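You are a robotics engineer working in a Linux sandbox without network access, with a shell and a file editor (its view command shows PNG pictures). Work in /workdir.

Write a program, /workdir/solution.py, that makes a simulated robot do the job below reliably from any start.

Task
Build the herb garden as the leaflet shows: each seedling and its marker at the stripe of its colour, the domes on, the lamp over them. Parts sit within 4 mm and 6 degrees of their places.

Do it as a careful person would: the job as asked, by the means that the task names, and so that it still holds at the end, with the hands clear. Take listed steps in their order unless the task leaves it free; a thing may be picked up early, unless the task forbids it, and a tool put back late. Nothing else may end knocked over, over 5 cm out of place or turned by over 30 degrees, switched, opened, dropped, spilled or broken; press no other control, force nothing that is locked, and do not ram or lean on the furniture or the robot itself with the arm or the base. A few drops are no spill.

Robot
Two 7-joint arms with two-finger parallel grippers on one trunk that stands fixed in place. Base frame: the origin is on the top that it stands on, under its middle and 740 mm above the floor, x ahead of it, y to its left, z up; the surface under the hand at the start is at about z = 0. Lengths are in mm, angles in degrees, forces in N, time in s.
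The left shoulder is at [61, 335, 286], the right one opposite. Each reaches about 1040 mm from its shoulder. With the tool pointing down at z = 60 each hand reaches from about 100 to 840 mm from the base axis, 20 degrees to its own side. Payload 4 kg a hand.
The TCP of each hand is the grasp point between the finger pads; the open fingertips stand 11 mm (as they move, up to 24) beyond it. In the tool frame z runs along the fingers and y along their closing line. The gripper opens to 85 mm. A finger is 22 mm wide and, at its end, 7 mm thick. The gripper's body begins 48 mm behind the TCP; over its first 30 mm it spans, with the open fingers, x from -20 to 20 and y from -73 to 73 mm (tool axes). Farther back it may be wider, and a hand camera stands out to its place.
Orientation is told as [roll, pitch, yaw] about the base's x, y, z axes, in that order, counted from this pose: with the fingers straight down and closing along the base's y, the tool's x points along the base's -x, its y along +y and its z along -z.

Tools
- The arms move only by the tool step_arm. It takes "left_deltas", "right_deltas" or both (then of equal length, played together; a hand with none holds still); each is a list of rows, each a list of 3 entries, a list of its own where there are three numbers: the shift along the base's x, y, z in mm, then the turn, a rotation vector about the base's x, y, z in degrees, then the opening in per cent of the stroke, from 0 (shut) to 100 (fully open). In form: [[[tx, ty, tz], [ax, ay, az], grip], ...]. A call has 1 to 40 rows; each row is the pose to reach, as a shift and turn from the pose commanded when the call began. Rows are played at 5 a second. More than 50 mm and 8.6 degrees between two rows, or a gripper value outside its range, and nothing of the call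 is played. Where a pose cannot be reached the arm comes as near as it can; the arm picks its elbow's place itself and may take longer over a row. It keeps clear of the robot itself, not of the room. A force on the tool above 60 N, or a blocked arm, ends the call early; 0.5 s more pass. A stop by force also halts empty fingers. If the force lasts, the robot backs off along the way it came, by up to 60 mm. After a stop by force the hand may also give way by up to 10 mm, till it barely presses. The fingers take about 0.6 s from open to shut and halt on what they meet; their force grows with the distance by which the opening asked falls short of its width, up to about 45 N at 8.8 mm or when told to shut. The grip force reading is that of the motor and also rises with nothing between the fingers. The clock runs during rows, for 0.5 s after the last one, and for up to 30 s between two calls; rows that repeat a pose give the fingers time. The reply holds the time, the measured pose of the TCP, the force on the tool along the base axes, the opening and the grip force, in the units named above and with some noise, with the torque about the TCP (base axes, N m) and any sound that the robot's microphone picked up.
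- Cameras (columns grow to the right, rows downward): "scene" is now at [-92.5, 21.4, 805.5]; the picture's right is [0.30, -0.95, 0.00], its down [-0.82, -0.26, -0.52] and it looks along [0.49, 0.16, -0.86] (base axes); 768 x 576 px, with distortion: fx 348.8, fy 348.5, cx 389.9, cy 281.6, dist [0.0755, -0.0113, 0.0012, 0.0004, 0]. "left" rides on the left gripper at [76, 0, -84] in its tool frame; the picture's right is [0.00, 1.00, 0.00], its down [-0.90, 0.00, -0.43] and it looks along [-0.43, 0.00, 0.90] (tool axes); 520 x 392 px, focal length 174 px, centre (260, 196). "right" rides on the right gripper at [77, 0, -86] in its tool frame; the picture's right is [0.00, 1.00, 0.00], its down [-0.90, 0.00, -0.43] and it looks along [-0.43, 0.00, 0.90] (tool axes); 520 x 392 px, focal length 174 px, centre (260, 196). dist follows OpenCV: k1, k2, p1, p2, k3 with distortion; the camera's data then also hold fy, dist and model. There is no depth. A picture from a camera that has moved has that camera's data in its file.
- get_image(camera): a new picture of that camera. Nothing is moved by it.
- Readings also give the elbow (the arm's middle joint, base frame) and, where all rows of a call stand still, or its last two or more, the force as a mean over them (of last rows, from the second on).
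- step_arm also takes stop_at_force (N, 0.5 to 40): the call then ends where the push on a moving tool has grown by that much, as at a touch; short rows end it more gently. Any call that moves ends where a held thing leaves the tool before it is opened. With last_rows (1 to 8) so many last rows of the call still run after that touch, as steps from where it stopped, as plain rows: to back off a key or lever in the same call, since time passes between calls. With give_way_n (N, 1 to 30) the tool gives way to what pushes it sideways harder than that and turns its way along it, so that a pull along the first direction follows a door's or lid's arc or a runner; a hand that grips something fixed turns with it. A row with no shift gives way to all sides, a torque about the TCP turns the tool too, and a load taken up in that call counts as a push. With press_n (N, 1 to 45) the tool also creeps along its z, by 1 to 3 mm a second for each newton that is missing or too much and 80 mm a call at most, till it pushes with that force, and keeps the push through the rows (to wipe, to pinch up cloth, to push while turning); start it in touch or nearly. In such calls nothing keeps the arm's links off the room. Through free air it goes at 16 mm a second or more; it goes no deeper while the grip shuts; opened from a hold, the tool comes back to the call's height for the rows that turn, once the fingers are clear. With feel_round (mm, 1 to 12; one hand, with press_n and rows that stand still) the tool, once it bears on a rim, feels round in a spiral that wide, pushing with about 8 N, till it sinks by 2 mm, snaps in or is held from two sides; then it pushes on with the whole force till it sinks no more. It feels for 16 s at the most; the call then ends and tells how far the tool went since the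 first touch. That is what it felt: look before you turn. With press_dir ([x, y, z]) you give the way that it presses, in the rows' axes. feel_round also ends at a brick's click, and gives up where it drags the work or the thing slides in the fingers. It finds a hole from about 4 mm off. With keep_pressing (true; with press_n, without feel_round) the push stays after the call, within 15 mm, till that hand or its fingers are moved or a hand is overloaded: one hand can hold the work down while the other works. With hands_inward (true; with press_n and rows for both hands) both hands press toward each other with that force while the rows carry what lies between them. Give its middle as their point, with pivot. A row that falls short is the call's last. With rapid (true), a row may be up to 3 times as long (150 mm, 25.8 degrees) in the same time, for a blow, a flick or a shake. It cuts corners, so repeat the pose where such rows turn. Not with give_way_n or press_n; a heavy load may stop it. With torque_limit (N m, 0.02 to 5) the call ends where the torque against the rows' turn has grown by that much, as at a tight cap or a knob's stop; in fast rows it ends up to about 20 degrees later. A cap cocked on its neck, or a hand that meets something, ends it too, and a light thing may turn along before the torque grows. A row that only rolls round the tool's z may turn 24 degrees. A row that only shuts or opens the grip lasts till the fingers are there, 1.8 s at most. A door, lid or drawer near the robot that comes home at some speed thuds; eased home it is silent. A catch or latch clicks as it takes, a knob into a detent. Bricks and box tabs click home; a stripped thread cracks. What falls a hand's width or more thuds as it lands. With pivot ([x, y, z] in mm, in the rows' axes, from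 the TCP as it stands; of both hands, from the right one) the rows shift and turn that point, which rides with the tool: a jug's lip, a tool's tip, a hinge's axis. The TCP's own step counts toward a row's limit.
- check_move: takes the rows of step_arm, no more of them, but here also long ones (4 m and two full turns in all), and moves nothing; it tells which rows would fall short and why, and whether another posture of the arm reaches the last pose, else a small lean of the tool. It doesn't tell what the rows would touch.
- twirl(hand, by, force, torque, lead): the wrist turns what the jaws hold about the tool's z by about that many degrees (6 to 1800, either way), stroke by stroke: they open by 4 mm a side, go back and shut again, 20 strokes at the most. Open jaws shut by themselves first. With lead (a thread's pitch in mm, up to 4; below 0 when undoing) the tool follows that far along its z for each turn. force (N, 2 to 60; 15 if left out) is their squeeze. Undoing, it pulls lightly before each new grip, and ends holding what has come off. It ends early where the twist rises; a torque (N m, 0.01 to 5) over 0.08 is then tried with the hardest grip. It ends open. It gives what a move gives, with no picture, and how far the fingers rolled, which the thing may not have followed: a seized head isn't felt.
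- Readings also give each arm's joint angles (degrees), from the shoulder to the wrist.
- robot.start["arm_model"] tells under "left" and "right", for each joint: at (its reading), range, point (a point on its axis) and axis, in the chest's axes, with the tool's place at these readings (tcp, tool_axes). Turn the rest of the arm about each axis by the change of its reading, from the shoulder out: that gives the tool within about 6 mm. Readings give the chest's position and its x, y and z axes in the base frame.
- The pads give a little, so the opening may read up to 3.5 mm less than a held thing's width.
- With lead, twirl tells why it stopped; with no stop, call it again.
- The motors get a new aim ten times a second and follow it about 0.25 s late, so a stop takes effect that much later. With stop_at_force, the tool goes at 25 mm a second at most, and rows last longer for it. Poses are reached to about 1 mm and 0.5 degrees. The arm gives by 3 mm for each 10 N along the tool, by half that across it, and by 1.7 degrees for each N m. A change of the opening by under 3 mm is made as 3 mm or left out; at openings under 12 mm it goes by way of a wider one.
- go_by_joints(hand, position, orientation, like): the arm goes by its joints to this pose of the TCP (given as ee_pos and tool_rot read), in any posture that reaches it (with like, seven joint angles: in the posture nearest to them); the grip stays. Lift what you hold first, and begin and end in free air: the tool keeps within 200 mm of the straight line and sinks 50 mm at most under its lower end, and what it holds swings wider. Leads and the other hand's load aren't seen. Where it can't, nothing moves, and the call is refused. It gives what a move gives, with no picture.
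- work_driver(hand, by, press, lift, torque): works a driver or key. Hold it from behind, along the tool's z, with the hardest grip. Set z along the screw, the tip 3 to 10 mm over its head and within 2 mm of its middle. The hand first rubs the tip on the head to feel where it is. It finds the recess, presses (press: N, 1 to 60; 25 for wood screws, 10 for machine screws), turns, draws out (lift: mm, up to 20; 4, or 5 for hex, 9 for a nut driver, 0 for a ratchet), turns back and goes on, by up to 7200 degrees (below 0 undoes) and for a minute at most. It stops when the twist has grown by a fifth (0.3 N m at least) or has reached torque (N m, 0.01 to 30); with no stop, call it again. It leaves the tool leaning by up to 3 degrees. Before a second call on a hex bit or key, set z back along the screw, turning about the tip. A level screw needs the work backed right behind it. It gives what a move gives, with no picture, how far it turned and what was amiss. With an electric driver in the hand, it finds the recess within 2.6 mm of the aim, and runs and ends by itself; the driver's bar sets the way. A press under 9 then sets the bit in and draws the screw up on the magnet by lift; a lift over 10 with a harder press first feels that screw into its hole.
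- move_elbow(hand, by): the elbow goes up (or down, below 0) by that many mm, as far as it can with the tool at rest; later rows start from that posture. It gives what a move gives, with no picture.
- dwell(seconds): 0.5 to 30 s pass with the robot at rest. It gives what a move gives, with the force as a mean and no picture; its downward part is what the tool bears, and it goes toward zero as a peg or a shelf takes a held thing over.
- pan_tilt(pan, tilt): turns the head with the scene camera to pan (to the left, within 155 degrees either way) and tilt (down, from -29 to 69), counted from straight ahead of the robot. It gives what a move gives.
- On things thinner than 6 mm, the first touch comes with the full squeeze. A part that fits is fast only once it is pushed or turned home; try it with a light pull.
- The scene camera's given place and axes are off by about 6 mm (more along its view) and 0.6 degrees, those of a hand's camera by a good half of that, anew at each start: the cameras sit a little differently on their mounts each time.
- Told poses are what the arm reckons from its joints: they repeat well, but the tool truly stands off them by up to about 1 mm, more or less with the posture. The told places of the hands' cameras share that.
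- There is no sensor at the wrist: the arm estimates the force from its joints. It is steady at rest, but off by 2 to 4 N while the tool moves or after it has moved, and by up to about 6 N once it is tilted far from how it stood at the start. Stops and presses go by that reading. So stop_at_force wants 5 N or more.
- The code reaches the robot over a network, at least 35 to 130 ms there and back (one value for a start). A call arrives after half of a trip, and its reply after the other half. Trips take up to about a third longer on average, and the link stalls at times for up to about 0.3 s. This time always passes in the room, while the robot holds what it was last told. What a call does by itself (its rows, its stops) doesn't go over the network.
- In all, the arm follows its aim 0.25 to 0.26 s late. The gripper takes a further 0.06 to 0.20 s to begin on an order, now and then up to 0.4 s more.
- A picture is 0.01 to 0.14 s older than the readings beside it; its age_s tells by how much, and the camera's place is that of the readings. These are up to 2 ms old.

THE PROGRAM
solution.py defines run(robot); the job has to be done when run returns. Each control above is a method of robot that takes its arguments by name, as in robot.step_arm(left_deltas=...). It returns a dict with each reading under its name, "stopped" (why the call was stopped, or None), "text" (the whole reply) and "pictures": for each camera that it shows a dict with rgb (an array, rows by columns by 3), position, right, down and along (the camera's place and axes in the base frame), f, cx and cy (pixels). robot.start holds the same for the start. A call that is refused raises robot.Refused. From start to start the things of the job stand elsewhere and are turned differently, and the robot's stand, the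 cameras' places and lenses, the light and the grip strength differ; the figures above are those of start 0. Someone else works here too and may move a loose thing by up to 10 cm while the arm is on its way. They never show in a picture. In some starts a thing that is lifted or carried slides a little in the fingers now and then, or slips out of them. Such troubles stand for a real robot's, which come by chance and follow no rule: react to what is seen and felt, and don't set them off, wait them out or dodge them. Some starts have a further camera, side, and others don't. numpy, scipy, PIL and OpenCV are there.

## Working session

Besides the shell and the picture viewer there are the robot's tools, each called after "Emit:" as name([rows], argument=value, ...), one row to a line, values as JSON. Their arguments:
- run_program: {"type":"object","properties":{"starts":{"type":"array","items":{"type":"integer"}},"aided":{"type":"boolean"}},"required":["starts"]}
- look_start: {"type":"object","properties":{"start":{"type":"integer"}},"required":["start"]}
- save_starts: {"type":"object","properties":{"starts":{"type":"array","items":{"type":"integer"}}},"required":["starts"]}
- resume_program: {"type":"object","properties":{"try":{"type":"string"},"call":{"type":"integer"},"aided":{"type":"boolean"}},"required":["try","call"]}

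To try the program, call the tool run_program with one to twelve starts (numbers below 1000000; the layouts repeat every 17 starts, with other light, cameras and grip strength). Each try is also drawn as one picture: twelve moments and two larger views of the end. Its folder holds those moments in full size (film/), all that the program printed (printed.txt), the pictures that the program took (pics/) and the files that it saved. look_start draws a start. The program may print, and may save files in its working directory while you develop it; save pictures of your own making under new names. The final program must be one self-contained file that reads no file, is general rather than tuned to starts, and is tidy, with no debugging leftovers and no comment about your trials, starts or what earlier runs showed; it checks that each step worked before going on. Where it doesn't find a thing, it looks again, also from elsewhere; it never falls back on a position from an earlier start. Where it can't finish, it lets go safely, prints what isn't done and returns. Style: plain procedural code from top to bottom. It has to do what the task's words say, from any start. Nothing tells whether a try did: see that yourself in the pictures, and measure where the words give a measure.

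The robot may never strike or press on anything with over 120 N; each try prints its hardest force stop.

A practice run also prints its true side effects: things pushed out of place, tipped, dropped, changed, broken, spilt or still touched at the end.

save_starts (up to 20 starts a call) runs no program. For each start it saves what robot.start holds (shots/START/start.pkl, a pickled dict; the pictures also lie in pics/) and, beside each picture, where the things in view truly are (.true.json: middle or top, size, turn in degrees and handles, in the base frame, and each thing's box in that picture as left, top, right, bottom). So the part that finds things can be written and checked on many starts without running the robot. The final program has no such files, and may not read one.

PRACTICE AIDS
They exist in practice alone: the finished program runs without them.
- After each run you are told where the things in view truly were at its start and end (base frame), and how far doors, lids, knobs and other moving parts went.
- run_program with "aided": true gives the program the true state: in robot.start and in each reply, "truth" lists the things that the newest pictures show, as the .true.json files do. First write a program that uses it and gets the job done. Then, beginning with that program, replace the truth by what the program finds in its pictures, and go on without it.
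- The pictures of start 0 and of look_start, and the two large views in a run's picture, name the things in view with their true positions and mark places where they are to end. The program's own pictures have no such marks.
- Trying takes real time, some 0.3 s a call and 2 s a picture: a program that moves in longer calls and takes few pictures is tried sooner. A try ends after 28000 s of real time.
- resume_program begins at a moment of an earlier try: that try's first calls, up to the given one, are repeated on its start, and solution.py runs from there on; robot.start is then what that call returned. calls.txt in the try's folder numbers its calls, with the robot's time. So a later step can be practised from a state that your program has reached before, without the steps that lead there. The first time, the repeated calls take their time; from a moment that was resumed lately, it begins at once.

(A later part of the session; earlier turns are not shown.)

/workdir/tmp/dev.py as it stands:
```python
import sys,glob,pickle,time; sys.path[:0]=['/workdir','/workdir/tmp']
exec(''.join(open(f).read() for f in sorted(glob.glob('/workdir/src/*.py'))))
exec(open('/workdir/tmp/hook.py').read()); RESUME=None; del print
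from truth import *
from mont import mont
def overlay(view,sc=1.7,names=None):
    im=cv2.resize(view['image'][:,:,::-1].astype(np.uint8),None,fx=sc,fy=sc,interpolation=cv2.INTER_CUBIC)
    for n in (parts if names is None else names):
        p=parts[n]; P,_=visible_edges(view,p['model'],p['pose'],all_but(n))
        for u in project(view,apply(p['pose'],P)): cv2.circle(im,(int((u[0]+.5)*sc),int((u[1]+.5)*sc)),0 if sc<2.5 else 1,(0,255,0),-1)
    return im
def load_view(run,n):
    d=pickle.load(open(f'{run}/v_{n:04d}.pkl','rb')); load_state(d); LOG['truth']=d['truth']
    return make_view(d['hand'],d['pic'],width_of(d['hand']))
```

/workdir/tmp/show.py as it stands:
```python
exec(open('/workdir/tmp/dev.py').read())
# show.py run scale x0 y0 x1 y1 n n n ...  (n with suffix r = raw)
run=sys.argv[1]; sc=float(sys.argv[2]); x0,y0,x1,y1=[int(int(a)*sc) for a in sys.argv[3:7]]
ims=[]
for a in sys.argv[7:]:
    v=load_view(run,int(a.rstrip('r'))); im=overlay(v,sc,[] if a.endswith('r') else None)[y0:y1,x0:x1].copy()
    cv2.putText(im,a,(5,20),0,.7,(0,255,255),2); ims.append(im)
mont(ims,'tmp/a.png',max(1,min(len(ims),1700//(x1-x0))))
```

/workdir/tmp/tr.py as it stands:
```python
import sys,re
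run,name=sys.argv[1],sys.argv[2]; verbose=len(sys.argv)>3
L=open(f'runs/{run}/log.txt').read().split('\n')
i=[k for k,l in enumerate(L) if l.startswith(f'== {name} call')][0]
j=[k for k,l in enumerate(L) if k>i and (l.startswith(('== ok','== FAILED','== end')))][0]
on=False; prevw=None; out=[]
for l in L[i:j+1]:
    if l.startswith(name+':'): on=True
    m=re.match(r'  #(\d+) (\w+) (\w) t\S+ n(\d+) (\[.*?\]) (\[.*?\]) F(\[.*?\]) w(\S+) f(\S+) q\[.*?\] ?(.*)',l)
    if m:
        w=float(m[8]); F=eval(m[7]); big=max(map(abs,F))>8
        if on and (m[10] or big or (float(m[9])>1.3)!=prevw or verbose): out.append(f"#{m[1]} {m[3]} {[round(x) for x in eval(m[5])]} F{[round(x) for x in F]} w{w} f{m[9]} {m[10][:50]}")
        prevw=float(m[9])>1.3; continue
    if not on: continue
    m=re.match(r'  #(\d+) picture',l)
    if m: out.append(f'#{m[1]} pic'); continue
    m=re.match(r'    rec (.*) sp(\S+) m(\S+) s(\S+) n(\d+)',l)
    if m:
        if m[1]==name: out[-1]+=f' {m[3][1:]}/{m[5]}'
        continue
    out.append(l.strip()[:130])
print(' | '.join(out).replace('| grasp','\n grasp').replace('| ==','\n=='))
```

```bash
cd /workdir && sed -n 676,690p runs/027_start145/log.txt | cut -c1-420; grep -c "no pinch" runs/027_start*/log.txt; grep -h "PINCH" runs/027_start*/log.txt | awk '{print $2,$3,$4,$5,$(NF-1)}' | sort | uniq -c | sort -k2 | head -60; python3 tmp/tr.py 027_start138 "dome 2" | cut -c1-2500
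```

```text
    grasp chives marker DRAG left [-75, 426, 30, 75, 0, 0] by [21.0, 51.0, 0.0] lean 0 0.2s
  #408 step r t739 n11 [298.9, -175.9, 339.9] [-0.4, 0.2, -105.9] F[-0.3, 1.9, 0.2] w85.1 f0.1 q[33, -3, 1, 104, 0, 80, 42] 
  #409 step r t742 n10 [247.3, -551.2, 340.1] [0.0, 0.1, -169.8] F[0.8, -1.0, -0.5] w85.1 f0.1 q[-6, -5, 41, 104, 3, 80, 56] 
  #410 step l t744 n10 [269.5, -4.9, 339.5] [-0.5, 0.0, 166.1] F[-1.9, 0.0, 0.5] w0.0 f19.5 q[36, 14, -29, 86, 7, 82, -51] 
  #411 step l t747 n9 [168.5, -81.6, 144.9] [-0.3, -0.1, 179.9] F[-1.4, -0.2, 1.0] w0.0 f19.6 q[56, 30, -27, 104, 17, 51, -91] 
  #412 step l t749 n7 [168.4, -81.9, 54.1] [-0.2, -0.1, 179.9] F[-1.4, -0.4, 0.6] w0.0 f19.5 q[60, 39, -21, 109, 22, 37, -96] 
  #413 step l t752 n13 [168.3, -81.4, 29.7] [-0.2, 0.0, 179.9] F[-2.5, -0.5, 1.4] w0.0 f19.2 q[61, 42, -20, 110, 25, 33, -98] stopped in row 13 (left hand): the force on the tool changed by as much as was asked; the commanded pose now l
  #414 step l t754 n10 [177.5, -59.9, 30.4] [0.8, -0.1, 179.4] F[-1.9, -0.7, 0.9] w0.0 f0.1 q[59, 40, -20, 114, 26, 29, -96] stopped in row 7 (left hand): the force on the tool passed its limit at 60 N (the readings are from after the 
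  #415 step l t756 n7 [177.8, -59.6, 101.0] [0.9, 0.0, 179.4] F[-1.7, -0.7, -0.4] w0.0 f0.0 q[55, 32, -25, 111, 20, 40, -91] 
  #416 step l t758 n5 [201.1, -46.1, 227.7] [-0.2, -0.1, -179.6] F[-0.7, -1.2, 0.2] w85.1 f0.1 q[48, 20, -29, 100, 11, 63, -80] 
  #417 picture left
    rec chives marker sp2.0 m0.00 s0.00 n0 d[0.0, 0.0, 0.0, 0.0, 0.0, 0.0]
    rec chives marker sp2.0 m0.00 s0.00 n0 d[0.0, 0.0, 0.0, 0.0, 0.0, 0.0]
    rec chives marker sp2.0 m0.00 s0.00 n0 d[0.0, 0.0, 0.0, 0.0, 0.0, 0.0]
    rec chives marker sp2.0 m0.40 s0.41 n46 d[-4.3, -3.1, -0.2, 0.7, -3.3, 1.8]
runs/027_start136/log.txt:0
runs/027_start138/log.txt:2
runs/027_start141/log.txt:0
runs/027_start143/log.txt:0
runs/027_start145/log.txt:0
runs/027_start147/log.txt:0
runs/027_start150/log.txt:0
runs/027_start151/log.txt:1
      1 basil marker PINCH c106 w44+16
      2 basil marker PINCH c31 w34+16
      1 basil marker PINCH c35 w34+16
      1 basil marker PINCH c42 w34+16
      1 basil marker PINCH c63 w14+16
      1 basil marker PINCH c65 w14+16
      1 basil marker PINCH c71 w34+16
      1 basil marker PINCH c83 w34+16
      1 basil marker PINCH c92 w42+16
      1 basil seedling PINCH c23 w38+16
      1 basil seedling PINCH c31 w38+16
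      1 chives marker PINCH c28 w3+16
      1 chives marker PINCH c31 w34+16
      1 chives marker PINCH c38 w34+16
      2 chives marker PINCH c39 w34+16
      1 chives marker PINCH c42 w34+16
      1 chives marker PINCH c47 w34+16
      1 chives marker PINCH c50 w34+16
      1 chives marker PINCH c53 w34+16
      1 chives marker PINCH c64 w34+16
      1 chives marker PINCH c67 w14+16
      1 chives marker PINCH c72 w34+16
      1 chives marker PINCH c93 w14+16
      1 chives marker PINCH c93 w34+16
      1 chives seedling PINCH c76 w38+16
      1 dome 1 PINCH c61 w57+16
      1 dome 2 PINCH c62 w57+16
      1 dome 2 PINCH c67 w57+16
      1 float PINCH c22 left w25+16
      1 float PINCH c32 left w25+16
      1 post PINCH c130 left w14+16
      1 post PINCH c35 left w14+16
      1 post PINCH c38 left w14+16
      1 post PINCH c45 left w14+16
      1 post PINCH c84 left w14+16
      1 pot 1 PINCH c41 w56+16
      1 thyme marker PINCH c104 w34+16
      2 thyme marker PINCH c109 w44+16
      1 thyme marker PINCH c118 w44+16
      1 thyme marker PINCH c123 w44+16
      1 thyme marker PINCH c153 w44+16
      1 thyme marker PINCH c215 w44+16
      1 thyme marker PINCH c34 w34+16
      1 thyme marker PINCH c36 w34+16
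      1 thyme marker PINCH c91 w34+16
      1 thyme marker PINCH c93 w34+16
      1 thyme seedling PINCH c23 w38+16
dome 2: it has slipped out of the fingers | #661 pic .00/0 | #666 pic | pin dome 2 m0.70 [441.0, -239.0, 40.0] tilt 178 free 
== found dome 2 #666 lost False on None at [441.0, -239.0, 10.0] tilt 178 true [([441.0, -238.0, 30.0], 0, -108.0)] 
 grasp dome 2 PINCH c62 right [13, 391, 27, 31, 0, 0] at [0, 0, 12] w57+16 16.6s | #669 pic .64/56 .73/56 .75/56 .73/56 | #672 pic .63/65 .69/61 | #674 r [440, -239, 28] F[-1, -1, 1] w55.2 f6.1  | #676 pic | held dome 2 [0.84, 0.88, 0.88] d[-0.6, -0.2, -0.4, 0.1, -0.3, -0.0] 
 grasp dome 2 MEET c60 at [340, 90, 250] leans 58 104 own 30 q [-67, 67, -52] [-67, 99, 140] w57+16 1.4s | #680 pic | held dome 2 [0.68, 0.73, 0.84] d[-2.2, -0.2, -6.3, -0.0, 5.1, 0.0] SLID | #681 l [370, 223, 340] F[-2, 0, 4] w72.8 f0.1  | #684 pic .51/83 | #686 pic .33/83 | #688 l [333, 110, 237] F[-4, 2, 4] w55.2 f6.7  | #689 r [340, 90, 250] F[-1, -3, 0] w65.6 f0.1  | #693 l [369, 140, 341] F[-2, -2, 3] w55.2 f7.3  | #699 pic | held dome 2 [0.38, 0.53, 0.35] d[0.2, 0.7, -0.6, -0.1, 0.0, 0.1] | #702 pic | held dome 2 [0.33, 0.52, 0.55] d[-3.0, 0.2, 13.3, -0.0, 0.5, 0.0] SLID | #704 l [201, 151, 158] F[-1, 0, -1] w54.8 f5.9 stopped in row 4 (left hand): the force on the too | depth 0 [ 0.1 -0.  42.2  0.1  0.  -0. ] True | #706 pic | held dome 2 [0.6, 0.59, 0.66] d[-2.5, 0.0, -1.3, 0.0, -0.8, -0.0] | #708 l [201, 150, 156] F[0, 0, 0] w54.8 f5.8 stopped in row 5 (left hand): the force on the too | depth 0 [-0.   0.  41.9  0.1  0.   0.1] True | #710 pic | held dome 2 [0.53, 0.74, 0.6] d[-2.6, -1.0, -3.7, 0.3, 0.5, -0.1] SLID | #712 l [201, 150, 149] F[-1, -1, -2] w54.8 f5.8 stopped in row 7 (left hand): the force on the too | depth 0 [ 0.1 -0.4 37.4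 -0.1 -0.1 -0.1] True | #714 pic | held dome 2 [0.47, 0.72, 0.77] d[-4.3, -0.4, -6.4, 0.1, -0.1, -0.0] SLID | #716 l [201, 150, 132] F[-1, -1, 0] w54.0 f4.0 stopped in row 9 (left hand): the held thing left  | #717 l [201, 149, 132] F[0, 0, 1] w54.4 f4.1 stopped in row 3 (left hand): the force on the too | depth 0 [ 0.3  0.1 28.  -0.  -0.  -0. ] True | #720 pic | held dome 2 [0.16, 0.22, 0.18] d[1.5, -0.2, 0.4, 0.0, 0.3, -0.0] | dome 2: it does not sit in the fingers as it should | #723 pic | held dome 2 [0.03, 0.08, 0.06] d[0.3, 0.1, 0.1, -0.0, 0.1, 0.0] | #726 pic | held dome 2 [0.0, 0.0, 0.03] d[-0.0, 0.0, -0.0, 0.0, -0.0, -0.0] | depth 0 [-0.2  0.3 -2.7 -0.1 -0.2 -0. ] True | #729 l [215, 299, 40] F[-1, 0, -1] w67.2 f0.2  
 grasp dome 2 c11 left [2, 294, 44, 13, 30, 0] at [4, 1, 44] w57+16 0.9s | #732 pic .68/74 .68/75 .70/74 .68/75 | #735 pic .49/83 .62/79 | #737 l [205, 296, 45] F[-1, 0, -1] w55.2 f5.9  | #740 pic | held dome 2 [0.72, 0.76, 0.75] d[1.2, -0.4, -0.1, 0.0, 1.0, -0.0] | #743 pic | held dome 2 [0.75, 0.75, 0.74] d[0.8, 0.8, 0.3, -0.1, 0.2, 0.1] | #745 l [195, 158, 138] F[-1, 0, 0] w54.0 f2.7 stopped in row 8 (left hand): the held thing left  | #746 l [195, 157, 134] F[-1, 0, 0] w54.4 f4.3 stopped in row 4 (left hand): the force on the too | depth 0 [ 0.7 -1.  28.  -0.2  0.  -0.2] True | #748 pic | held dome 2 [0.15, 0.24, 0.62] d[-0.1, -0.3, -12.1, 0.1, 3.4, -0.1] SLID | #750 l [191, 159, 135] F[0, 0, 1] w54.4 f3.9 stopped in row 6 (left hand): the force on the too | depth 0 [ 0.6  0.1 39.6  0.2 -0.1  0.2] True | #752 pic | held dome 2 [0.38, 0.58, 0.8] d[-6.7, 0.3, 0.3, -0.0, -4.0, 0.0] SLID | #754 l [194, 157, 134] F[0, -1, 0] w54.4 f3.7 stopped in row 5 (left hand): the force on the too | depth 0 [-0.2  0.2 42.2  0.3  0.2 -0.1] True | #756 pic | held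 dome 2 [0.72, 0.66, 0.74] d[-0.6, 0.4, -0.1, -0.0, -0.2, 0.0] | #758 l [195, 158, 134] F[0, 0, 0] w54.4 f4.4 stopped in row 4 (left hand): the force on the too | depth 0 [-0.2 -0.6 42.2 -0.1 -0.1 -0.1] True | #761 pic | held dome 2 [0.75, 0.8, 0.81] d[-0.6, -0.3, -0.1, -0.0, -0.0, 0.0] | #763 pic | held dome 2 [0.93, 0.93, 0.83] d[-0.9, 0.0, -0.0, -0.0, -0.2, 0.0] | #766 pic | held dome 2 [0.73, 0.76, 0.8] d[-0.7, 0.4, 0.1, -0.0, -0.3, 0.0] | #768 l [195, 158, 134] F[-1, 0, 1] w54.4 f4.5 stopped in row 4 (left hand): the force on the too | depth 0 [ 0.5 -0.1 42.6  0.1  0.1  0.1] True | #770 pic | held dome 2 [0.86, 0.82, 0.47] d[-0.9, 0.4, -0.1, -0.0, -0.2, 0.0] | #772 l [195, 156, 134] F[0, 0, -1] w54.4 f4.4 stopped in row 4 (left hand): the force on the too | depth 0 [-0.1 -0.5 42.8  0.1  0.   0.1] True | #774 pic | held dome 2 [0.73, 0.8, 0.82] d[-1.0, 0.5, -0.1, -0.0, -0.2, 0.0] | #776 l [196, 159, 134] F[0, -1, 0] w54.4 f4.2 stopped in row 4 (left hand): the force on the too | depth 0 [ 0.2  0.1 42.6  0.1  0.   0.1] True | #778 pic | held dome 2 [0.86, 0.86, 0.87] d[-1.1, 0.4, -0.1, -0.0, -0.2, 0.0] | #780 l [194, 157, 134] F[-1, -1, 2] w54.8 f4.3 stopped in row 5 (left hand): the force on the too | depth 0 [ 0.4 -0.6 42.1 -0.3 -0.1 -0.3] True | #783 pic | held dome 2 [0.64, 0.81, 0.85] d[-2.8, 0.1, 1.5, -0.0, -0.8, 0.0] SLID | #786 pic | held dome 2 [0.66, 0.67, 0.75] d[0.1, -0.1, 0.4, -0.0, -0.2, 0.0] | #
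== found dome 2 #812 lost False on None at [205.0, 302.0, 29.0] tilt 180 true [([205.0, 301.0, 30.0], 180, -76.0)] 
 grasp dome 2 PINCH c67 right [68, 517, 54, 39, -30, 0] at [1, 4, 5] w57+16 10.9s | #818 pic .00/45 .00/45 | #821 pic .00/45 | #823 r [206, 297, 53] F[-1, -1, 0] w54.8 f7.4  | #825 pic | held dome 2 [1.0, 1.0, 1.0] d[-0.0, -0.1, 0.5, -0.0, -0.0, -0.0] 
 grasp dome 2 MEET c42 at [340, -90, 320] leans 93 46 own 15 q [-69, 98, 10] [-51, 28, 45] w57+16 1.5s | #830 pic | held dome 2 [0.5, 0.59, 0.63] d[-2.0, 1.0, -0.0, 0.1, 0.5, 0.0] | #831 l [374, 305, 401] F[-1, 1, 0] w73.2 f0.1  | #834 pic .83/77 | #836 pic .76/83 | #838 l [327, -59, 335] F[1, 1, 2] w54.0 f1.7  | #839 r [340, -90, 320] F[0, -1, 1] w65.6 f0.0  | #843 l [201, 128, 335] F[0, 0, -1] w54.4 f2.4  | #845 pic | held dome 2 [0.82, 0.84, 0.82] d[0.8, -0.4, -0.9, 0.1, 0.3, -0.1] | #848 pic | held dome 2 [0.84, 0.82, 0.81] d[0.8, -0.3, -1.0, 0.1, 0.4, -0.0] | depth 0 [ 0.2 -0.2 -1.8  0.3 -0.2  0. ] True | #851 l [191, 158, 101] F[0, 0, -1] w67.2 f0.0  | #853 pic .88/63 
== ok dome 2 tries 4
```

```bash
cd /workdir && python3 tmp/tr.py 027_start138 "lamp" | cut -c1-2600; python3 tmp/show.py runs/027_start150 3 170 60 350 220 278r 284r 289r; cp tmp/a.png tmp/b.png;  python3 tmp/show.py runs/027_start151 2 120 20 400 240 342r 356r 556r 564r 590r 594r; python3 -c "
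import cv2,numpy as np
a=cv2.imread('tmp/a.png');b=cv2.imread('tmp/b.png');w=max(a.shape[1],b.shape[1])
cv2.imwrite('tmp/a.png',np.vstack([np.pad(x,((0,0),(0,w-x.shape[1]),(0,0))) for x in (b,a)]))"
```

```text
lamp: it has slipped out of the fingers | #976 pic .00/0 | #979 pic | pin lamp m0.78 [469.0, 117.0, 0.0] tilt 0 flat 
== found lamp #979 lost False on None at [465.0, 146.0, 13.0] tilt 0 true [] 
 grasp lamp c5 left [-21, 428, 28, 118, 0, 0] at [0, 62, 28] w25+16 0.4s | #984 pic .95/76 .96/76 | #987 pic .77/85 .73/85 | #989 l [461, 179, 29] F[0, 1, 0] w24.8 f37.9  | #995 pic | held lamp [0.89, 0.89, 0.89] d[-1.1, -0.4, 0.1, -0.0, 0.6, 0.0] | #998 pic | held lamp [0.86, 0.86, 0.86] d[-1.0, -0.4, 0.1, -0.0, 0.6, 0.0] | #1000 l [179, 98, 239] F[0, 1, 1] w24.8 f37.9 stopped in row 4 (left hand): the force on the too | depth 0 [ 0.5 -0.1 20.1 -0.  -0.1 -0.1] True | #1002 pic | held lamp [0.86, 0.85, 0.86] d[-1.0, -0.3, 0.1, 0.0, 0.7, 0.0] | #1004 l [179, 99, 239] F[0, 1, 1] w24.8 f37.6 stopped in row 4 (left hand): the force on the too | depth 0 [ 0.8 -0.6 20.  -0.3 -0.1 -0.1] True | #1006 pic | held lamp [0.89, 0.9, 0.9] d[-0.9, -0.3, -0.0, -0.0, 0.7, 0.0] | #1008 l [179, 101, 239] F[0, 0, 1] w24.8 f38.0 stopped in row 4 (left hand): the force on the too | depth 0 [ 0.2 -0.2 20.4 -0.   0.3  0.1] True | #1010 pic | held lamp [0.89, 0.87, 0.89] d[-1.1, -0.3, 0.2, -0.0, 0.7, 0.0] | #1012 l [177, 99, 239] F[-1, 1, 0] w24.8 f37.9 stopped in row 4 (left hand): the force on the too | depth 0 [-0.2 -0.7 20.3  0.1 -0.2 -0. ] True | #1015 pic | held lamp [0.9, 0.9, 0.9] d[-1.2, -0.3, 0.3, -0.0, 0.7, -0.0] | #1018 pic | held lamp [0.88, 0.86, 0.88] d[-1.0, -0.3, 0.1, -0.0, 0.6, 0.0] | #1020 l [180, 100, 238] F[0, 1, 1] w24.8 f37.4 stopped in row 4 (left hand): the force on the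 too | depth 0 [ 0.2 -0.1 20.  -0.   0.1  0.1] True | #1022 pic | held lamp [0.91, 0.89, 0.92] d[-1.1, -0.3, 0.1, -0.0, 0.6, 0.0] | #1024 l [177, 101, 239] F[-1, 2, 0] w24.8 f38.1 stopped in row 4 (left hand): the force on the too | depth 0 [-0.1 -0.5 20.3  0.   0.1 -0.3] True | #1026 pic | held lamp [0.89, 0.87, 0.89] d[-1.2, -0.3, 0.2, -0.0, 0.6, 0.0] | #1028 l [179, 100, 238] F[0, 0, 0] w24.8 f37.7 stopped in row 4 (left hand): the force on the too | depth 0 [-0.  -0.4 19.4 -0.5  0.   0.2] True | #1030 pic | held lamp [0.89, 0.86, 0.9] d[-1.1, -0.3, 0.0, -0.0, 0.6, 0.0] | #1032 l [180, 102, 239] F[0, 1, 1] w24.8 f37.8 stopped in row 4 (left hand): the force on the too | depth 0 [ 0.3  0.3 20.3  0.2  0.1 -0.1] True | #1035 pic | held lamp [0.89, 0.89, 0.88] d[-1.3, -0.2, 0.2, -0.0, 0.6, 0.0] | #1038 pic | held lamp [0.87, 0.86, 0.89] d[-1.0, -0.3, 0.1, -0.0, 0.7, 0.0] | #1040 l [177, 99, 239] F[0, -1, 0] w24.8 f37.8 stopped in row 4 (left hand): the force on the too | depth 0 [ 0.1 -1.  20.3 -0.2 -0.4 -0. ] True | #1042 pic | held lamp [0.88, 0.86, 0.88] d[-0.9, -0.2, -0.0, -0.0, 0.7, 0.0] | #1044 l [180, 99, 238] F[-1, 0, 0] w24.8 f38.1 stopped in row 4 (left hand): the force on the too
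 grasp lamp c3 left [-70, 416, 28, -20, 0, 0] at [0, 62, 28] w25+16 0.3s | #1065 pic .77/102 .78/102 .77/102 .78/102 | #1068 pic .98/84 | #1070 l [200, -61, 28] F[0, 1, 0] w24.8 f37.5  | #1074 pic | held lamp [0.99, 0.99, 0.99] d[-0.0, -0.1, 0.4, -0.0, 0.4, 0.0] | #1077 pic | held lamp [0.97, 0.97, 0.98] d[0.4, -0.2, 0.1, -0.0, 0.5, 0.0] | #1079 l [180, 102, 238] F[0, 1, 0] w24.8 f37.9 stopped in row 4 (left hand): the force on the too | depth 0 [ 0.6 -1.2 20.4  0.1 -0.   0. ] True | #1081 pic | held lamp [0.96, 0.96, 0.96] d[0.3, -0.2, 0.1, -0.0, 0.4, 0.0] | #1083 l [179, 103, 238] F[1, 1, 0] w24.8 f37.7 stopped in row 4 (left hand): the force on the too | depth 0 [-0.4 -0.5 20.  -0.2  0.1  0.2] True | #1085 pic | held lamp [0.98, 0.98, 0.98] d[0.3, -0.2, 0.2, -0.0, 0.5, 0.0] | #1087 l [180, 104, 238] F[1, -2, 0] w24.8 f37.6 stopped in row 4 (left hand): the force on the too | depth 0 [ 1.  -0.4 20.2 -0.1 -0.  -0.3] True | #1089 pic | held lamp [0.97, 0.97, 0.97] d[0.3, -0.2, 0.2, -0.0, 0.5, 0.0] | #1091 l [178, 102, 238] F[0, 0, 0] w24.8 f38.1 stopped in row 4 (left hand): the force on the too | depth 0 [-0.6 -0.2 19.9 -0.3 -0.2  0.2] True | #1094 pic | held lamp [0.99, 0.99, 0.99] d[0.1, -0.2, 0.3, 0.0, 0.4, 0.0] | #1097 pic | held lamp [0.97, 0.97, 0.98] d[0.2, -0.2, 0.2, 0.0, 0.4, 0.0] | #1099 l [180, 102, 238] F[0, -1, 0] w24.8 f38.1 stopped in row 4 (left hand): the force on the too | depth 0 [ 0.3 -0.3 20.2  0.   0.3  0.1] True | #1101 pic | held lamp [0.98, 0.98, 0.98] d[0.4, -0.2, 0.1, 0.0, 0.5, 0.0] | #1103 l [178, 104, 238] F[0, 0, 0] w24.8 f37.7 stopped in row 4 (left hand): the force on the too | depth 0 [ 0.3 -0.4 20.7  0.2 -0.1 -0.3] True | #1105 pic | held lamp [0.95, 0.95, 0.95] d[0.3, -0.2, 0.2, -0.0, 0.4, 0.0] | #1107 l [179, 101, 238] F[0, 0, 0] w24.8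 f37.5 stopped in row 4 (left hand): the force on the too | depth 0 [-0.1 -0.3 19.6 -0.5  0.2  0.3] True | #1109 pic | held lamp [0.97, 0.97, 0.97] d[0.3, -0.2, 0.1, 0.0, 0.4, 0.0] | #1111 l [179, 103, 238] F[0, -1, -1] w24.8 f38.3 stopped in row 4 (left hand): the force on the too | depth 0 [-0.2 -0.7 20.3 -0.1 -0.2 -0.1] True | #1114 pic | held lamp [0.98, 0.98, 0.98] d[-0.1, -0.1, 0.4, 0.0, 0.4, 0.0] | #1117 pic | held lamp [0.98, 0.98, 0.98] d[0.3, -0.2, 0.1, 0.0, 0.4, 0.0] | #1119 l [178, 102, 238] F[0, 0, -1] w24.8 f37.4 stopped in row 4 (left hand): the force on the too | depth 0 [ 0.3 -0.6 20.3 -0.  -0.3  0.1] True | #1121 pic | held lamp [0.99, 0.99, 0.99] d[0.2, -0.2, 0.1, 0.0, 0.4, 0.0] | #1123 l [181, 102, 238] F[0, 1, 0] w24.8 f37.6 stopped in row 4 (left hand): the force on
 grasp lamp c4 left [-62, 372, 27, 62, 0, 0] at [-32, 0, 27] w32+16 0.3s | #1145 pic .82/153 .81/153 .80/153 .82/153 | #1148 pic .85/53 .84/53 | #1150 l [232, 0, 27] F[1, 0, 0] w32.0 f38.0  | #1154 pic | held lamp [0.89, 0.84, 0.84] d[-1.2, -0.1, 0.3, -0.0, 0.4, -0.2] | aside from [222. 158. 262.] | #1156 pic | held lamp [0.66, 0.8, 0.86] d[-0.7, 0.0, 0.9, 0.0, 2.1, -0.2] SLID | aside seen True | #1160 pic | held lamp [0.79, 0.79, 0.79] d[-0.4, 1.0, -1.0, 0.1, -0.3, -0.5] | #1162 l [222, 153, 215] F[-1, 0, 2] w32.0 f37.4 stopped in row 13 (left hand): the force on the to | depth 0 [-0.2 -0.9 -1.2 -0.8  0.4 -0.2] True | #1163 l [222, 153, 215] F[0, 0, 0] w42.0 f0.1  | #1165 pic .86/81 
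== ok lamp tries 4
```

View /workdir/tmp/a.png

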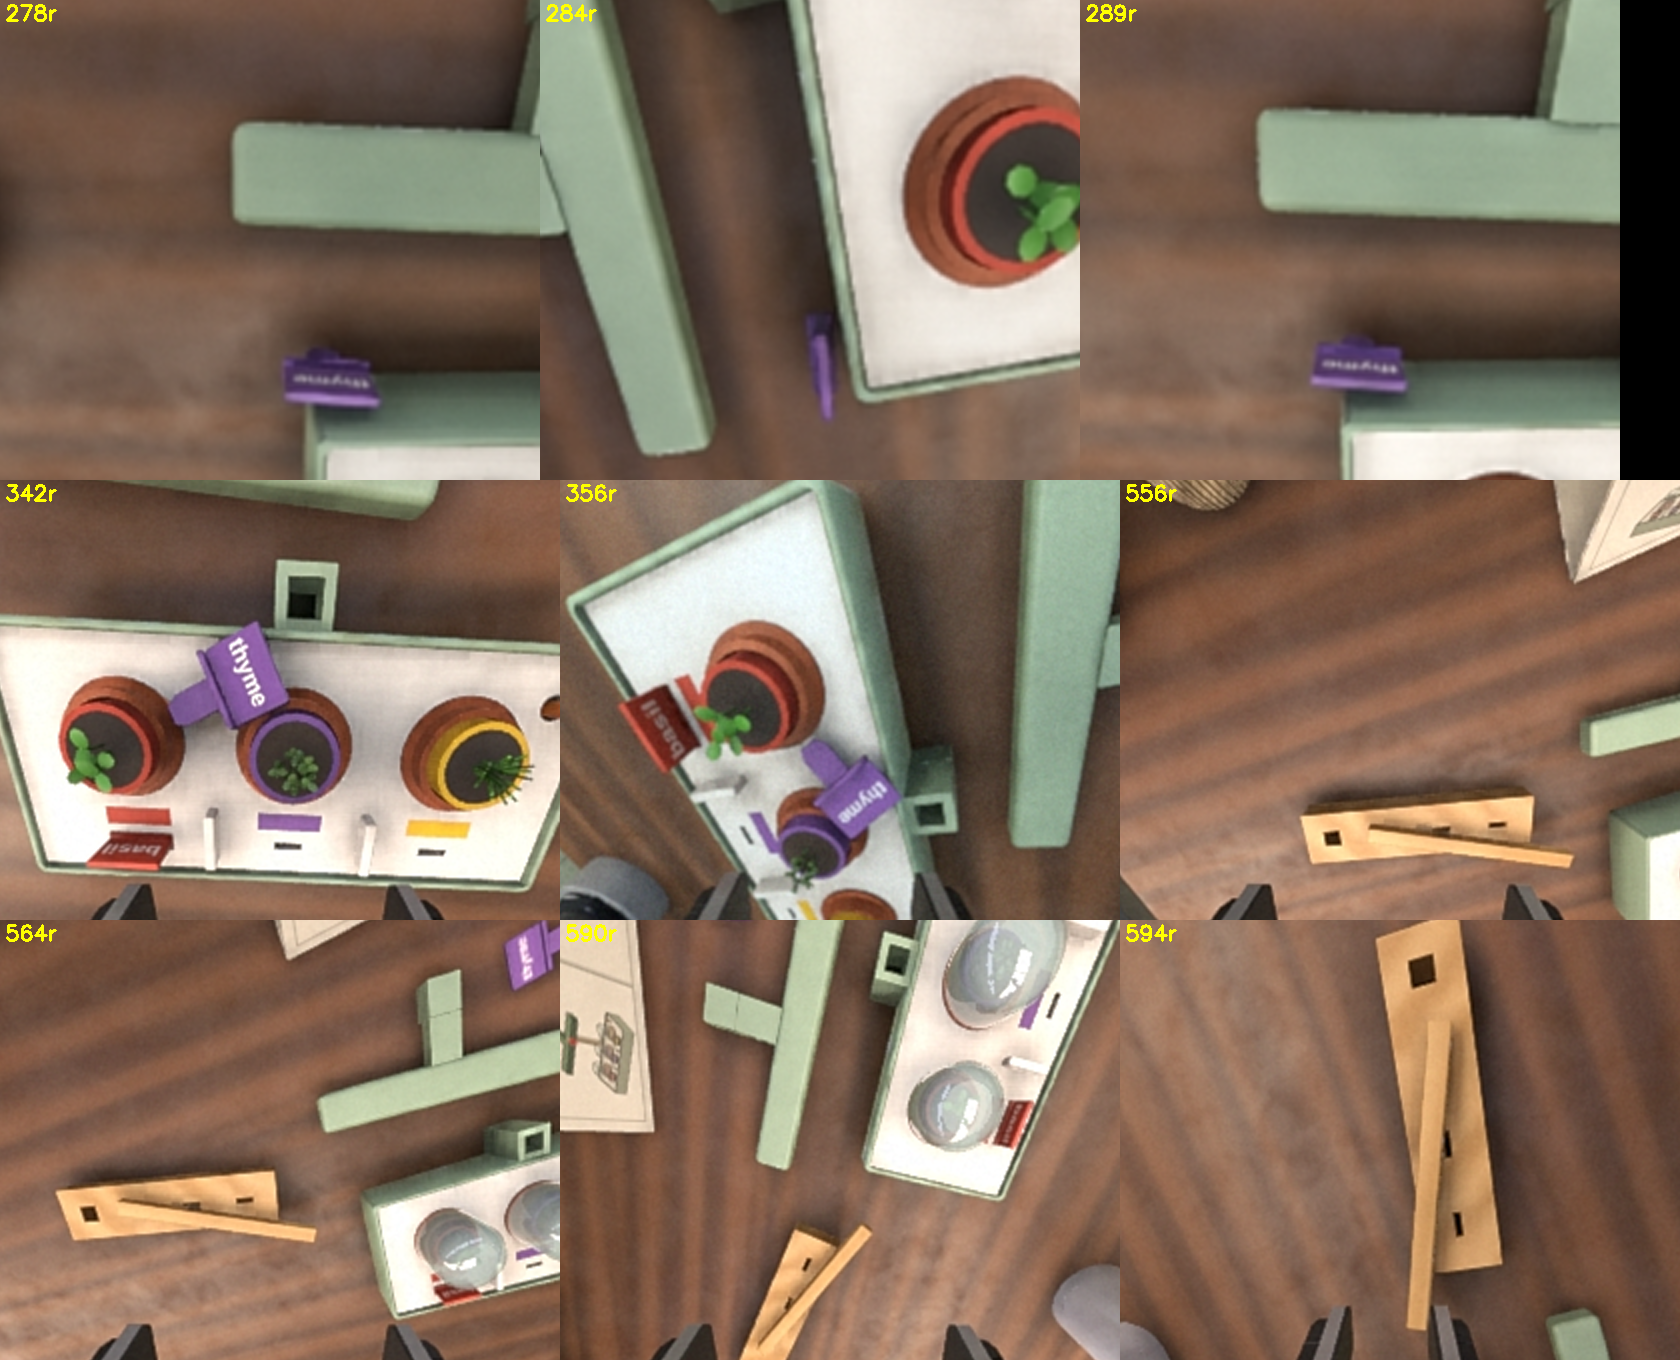

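```bash
cd /workdir; ls; wc -l src/*.py; cat build.py
```

```text
build.py
geo.py
kin.py
m1.py
m2.py
m3.py
m4.py
meas.py
mont.py
pics
rect.py
runs
shots
solution.py
src
src_bak1
src_bak2
src_bak3
src_bak4
src_bak5
start0
tmp
xlib.py
    85 src/a_frames.py
   225 src/b_models.py
   537 src/c_vision.py
   265 src/d_motion.py
   109 src/e_survey.py
   907 src/f_job.py
  2128 total
import sys,glob,base64,zlib,pickle
src=''.join(open(f).read() for f in sorted(glob.glob('/workdir/src/*.py')))
args=sys.argv[1:]
if args!=['final']:
    src+=open('/workdir/tmp/hook.py').read()+'RESUME = None\n'
    for a in args:
        if a.endswith('.pkl'):
            raw=open(a,'rb').read(); print('resume at call',pickle.loads(raw)['calls'])
            src+='RESUME = pickle.loads(zlib.decompress(base64.b64decode(%r)))\n'%base64.b64encode(zlib.compress(raw)).decode()
        else: src+=open(a).read()
compile(src,'solution.py','exec'); open('/workdir/solution.py','w').write(src); print(len(src.splitlines()),'lines')
import re,collections
own=''.join(open(f).read() for f in sorted(glob.glob('/workdir/src/*.py')))
dups=[n for n,c in collections.Counter(re.findall(r'^def (\w+)',own,re.M)).items() if c>1]
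if dups: print('DUPLICATES',dups)
long=[i+1 for i,l in enumerate(own.splitlines()) if len(l)>120]
if long: print('long lines',long)
```

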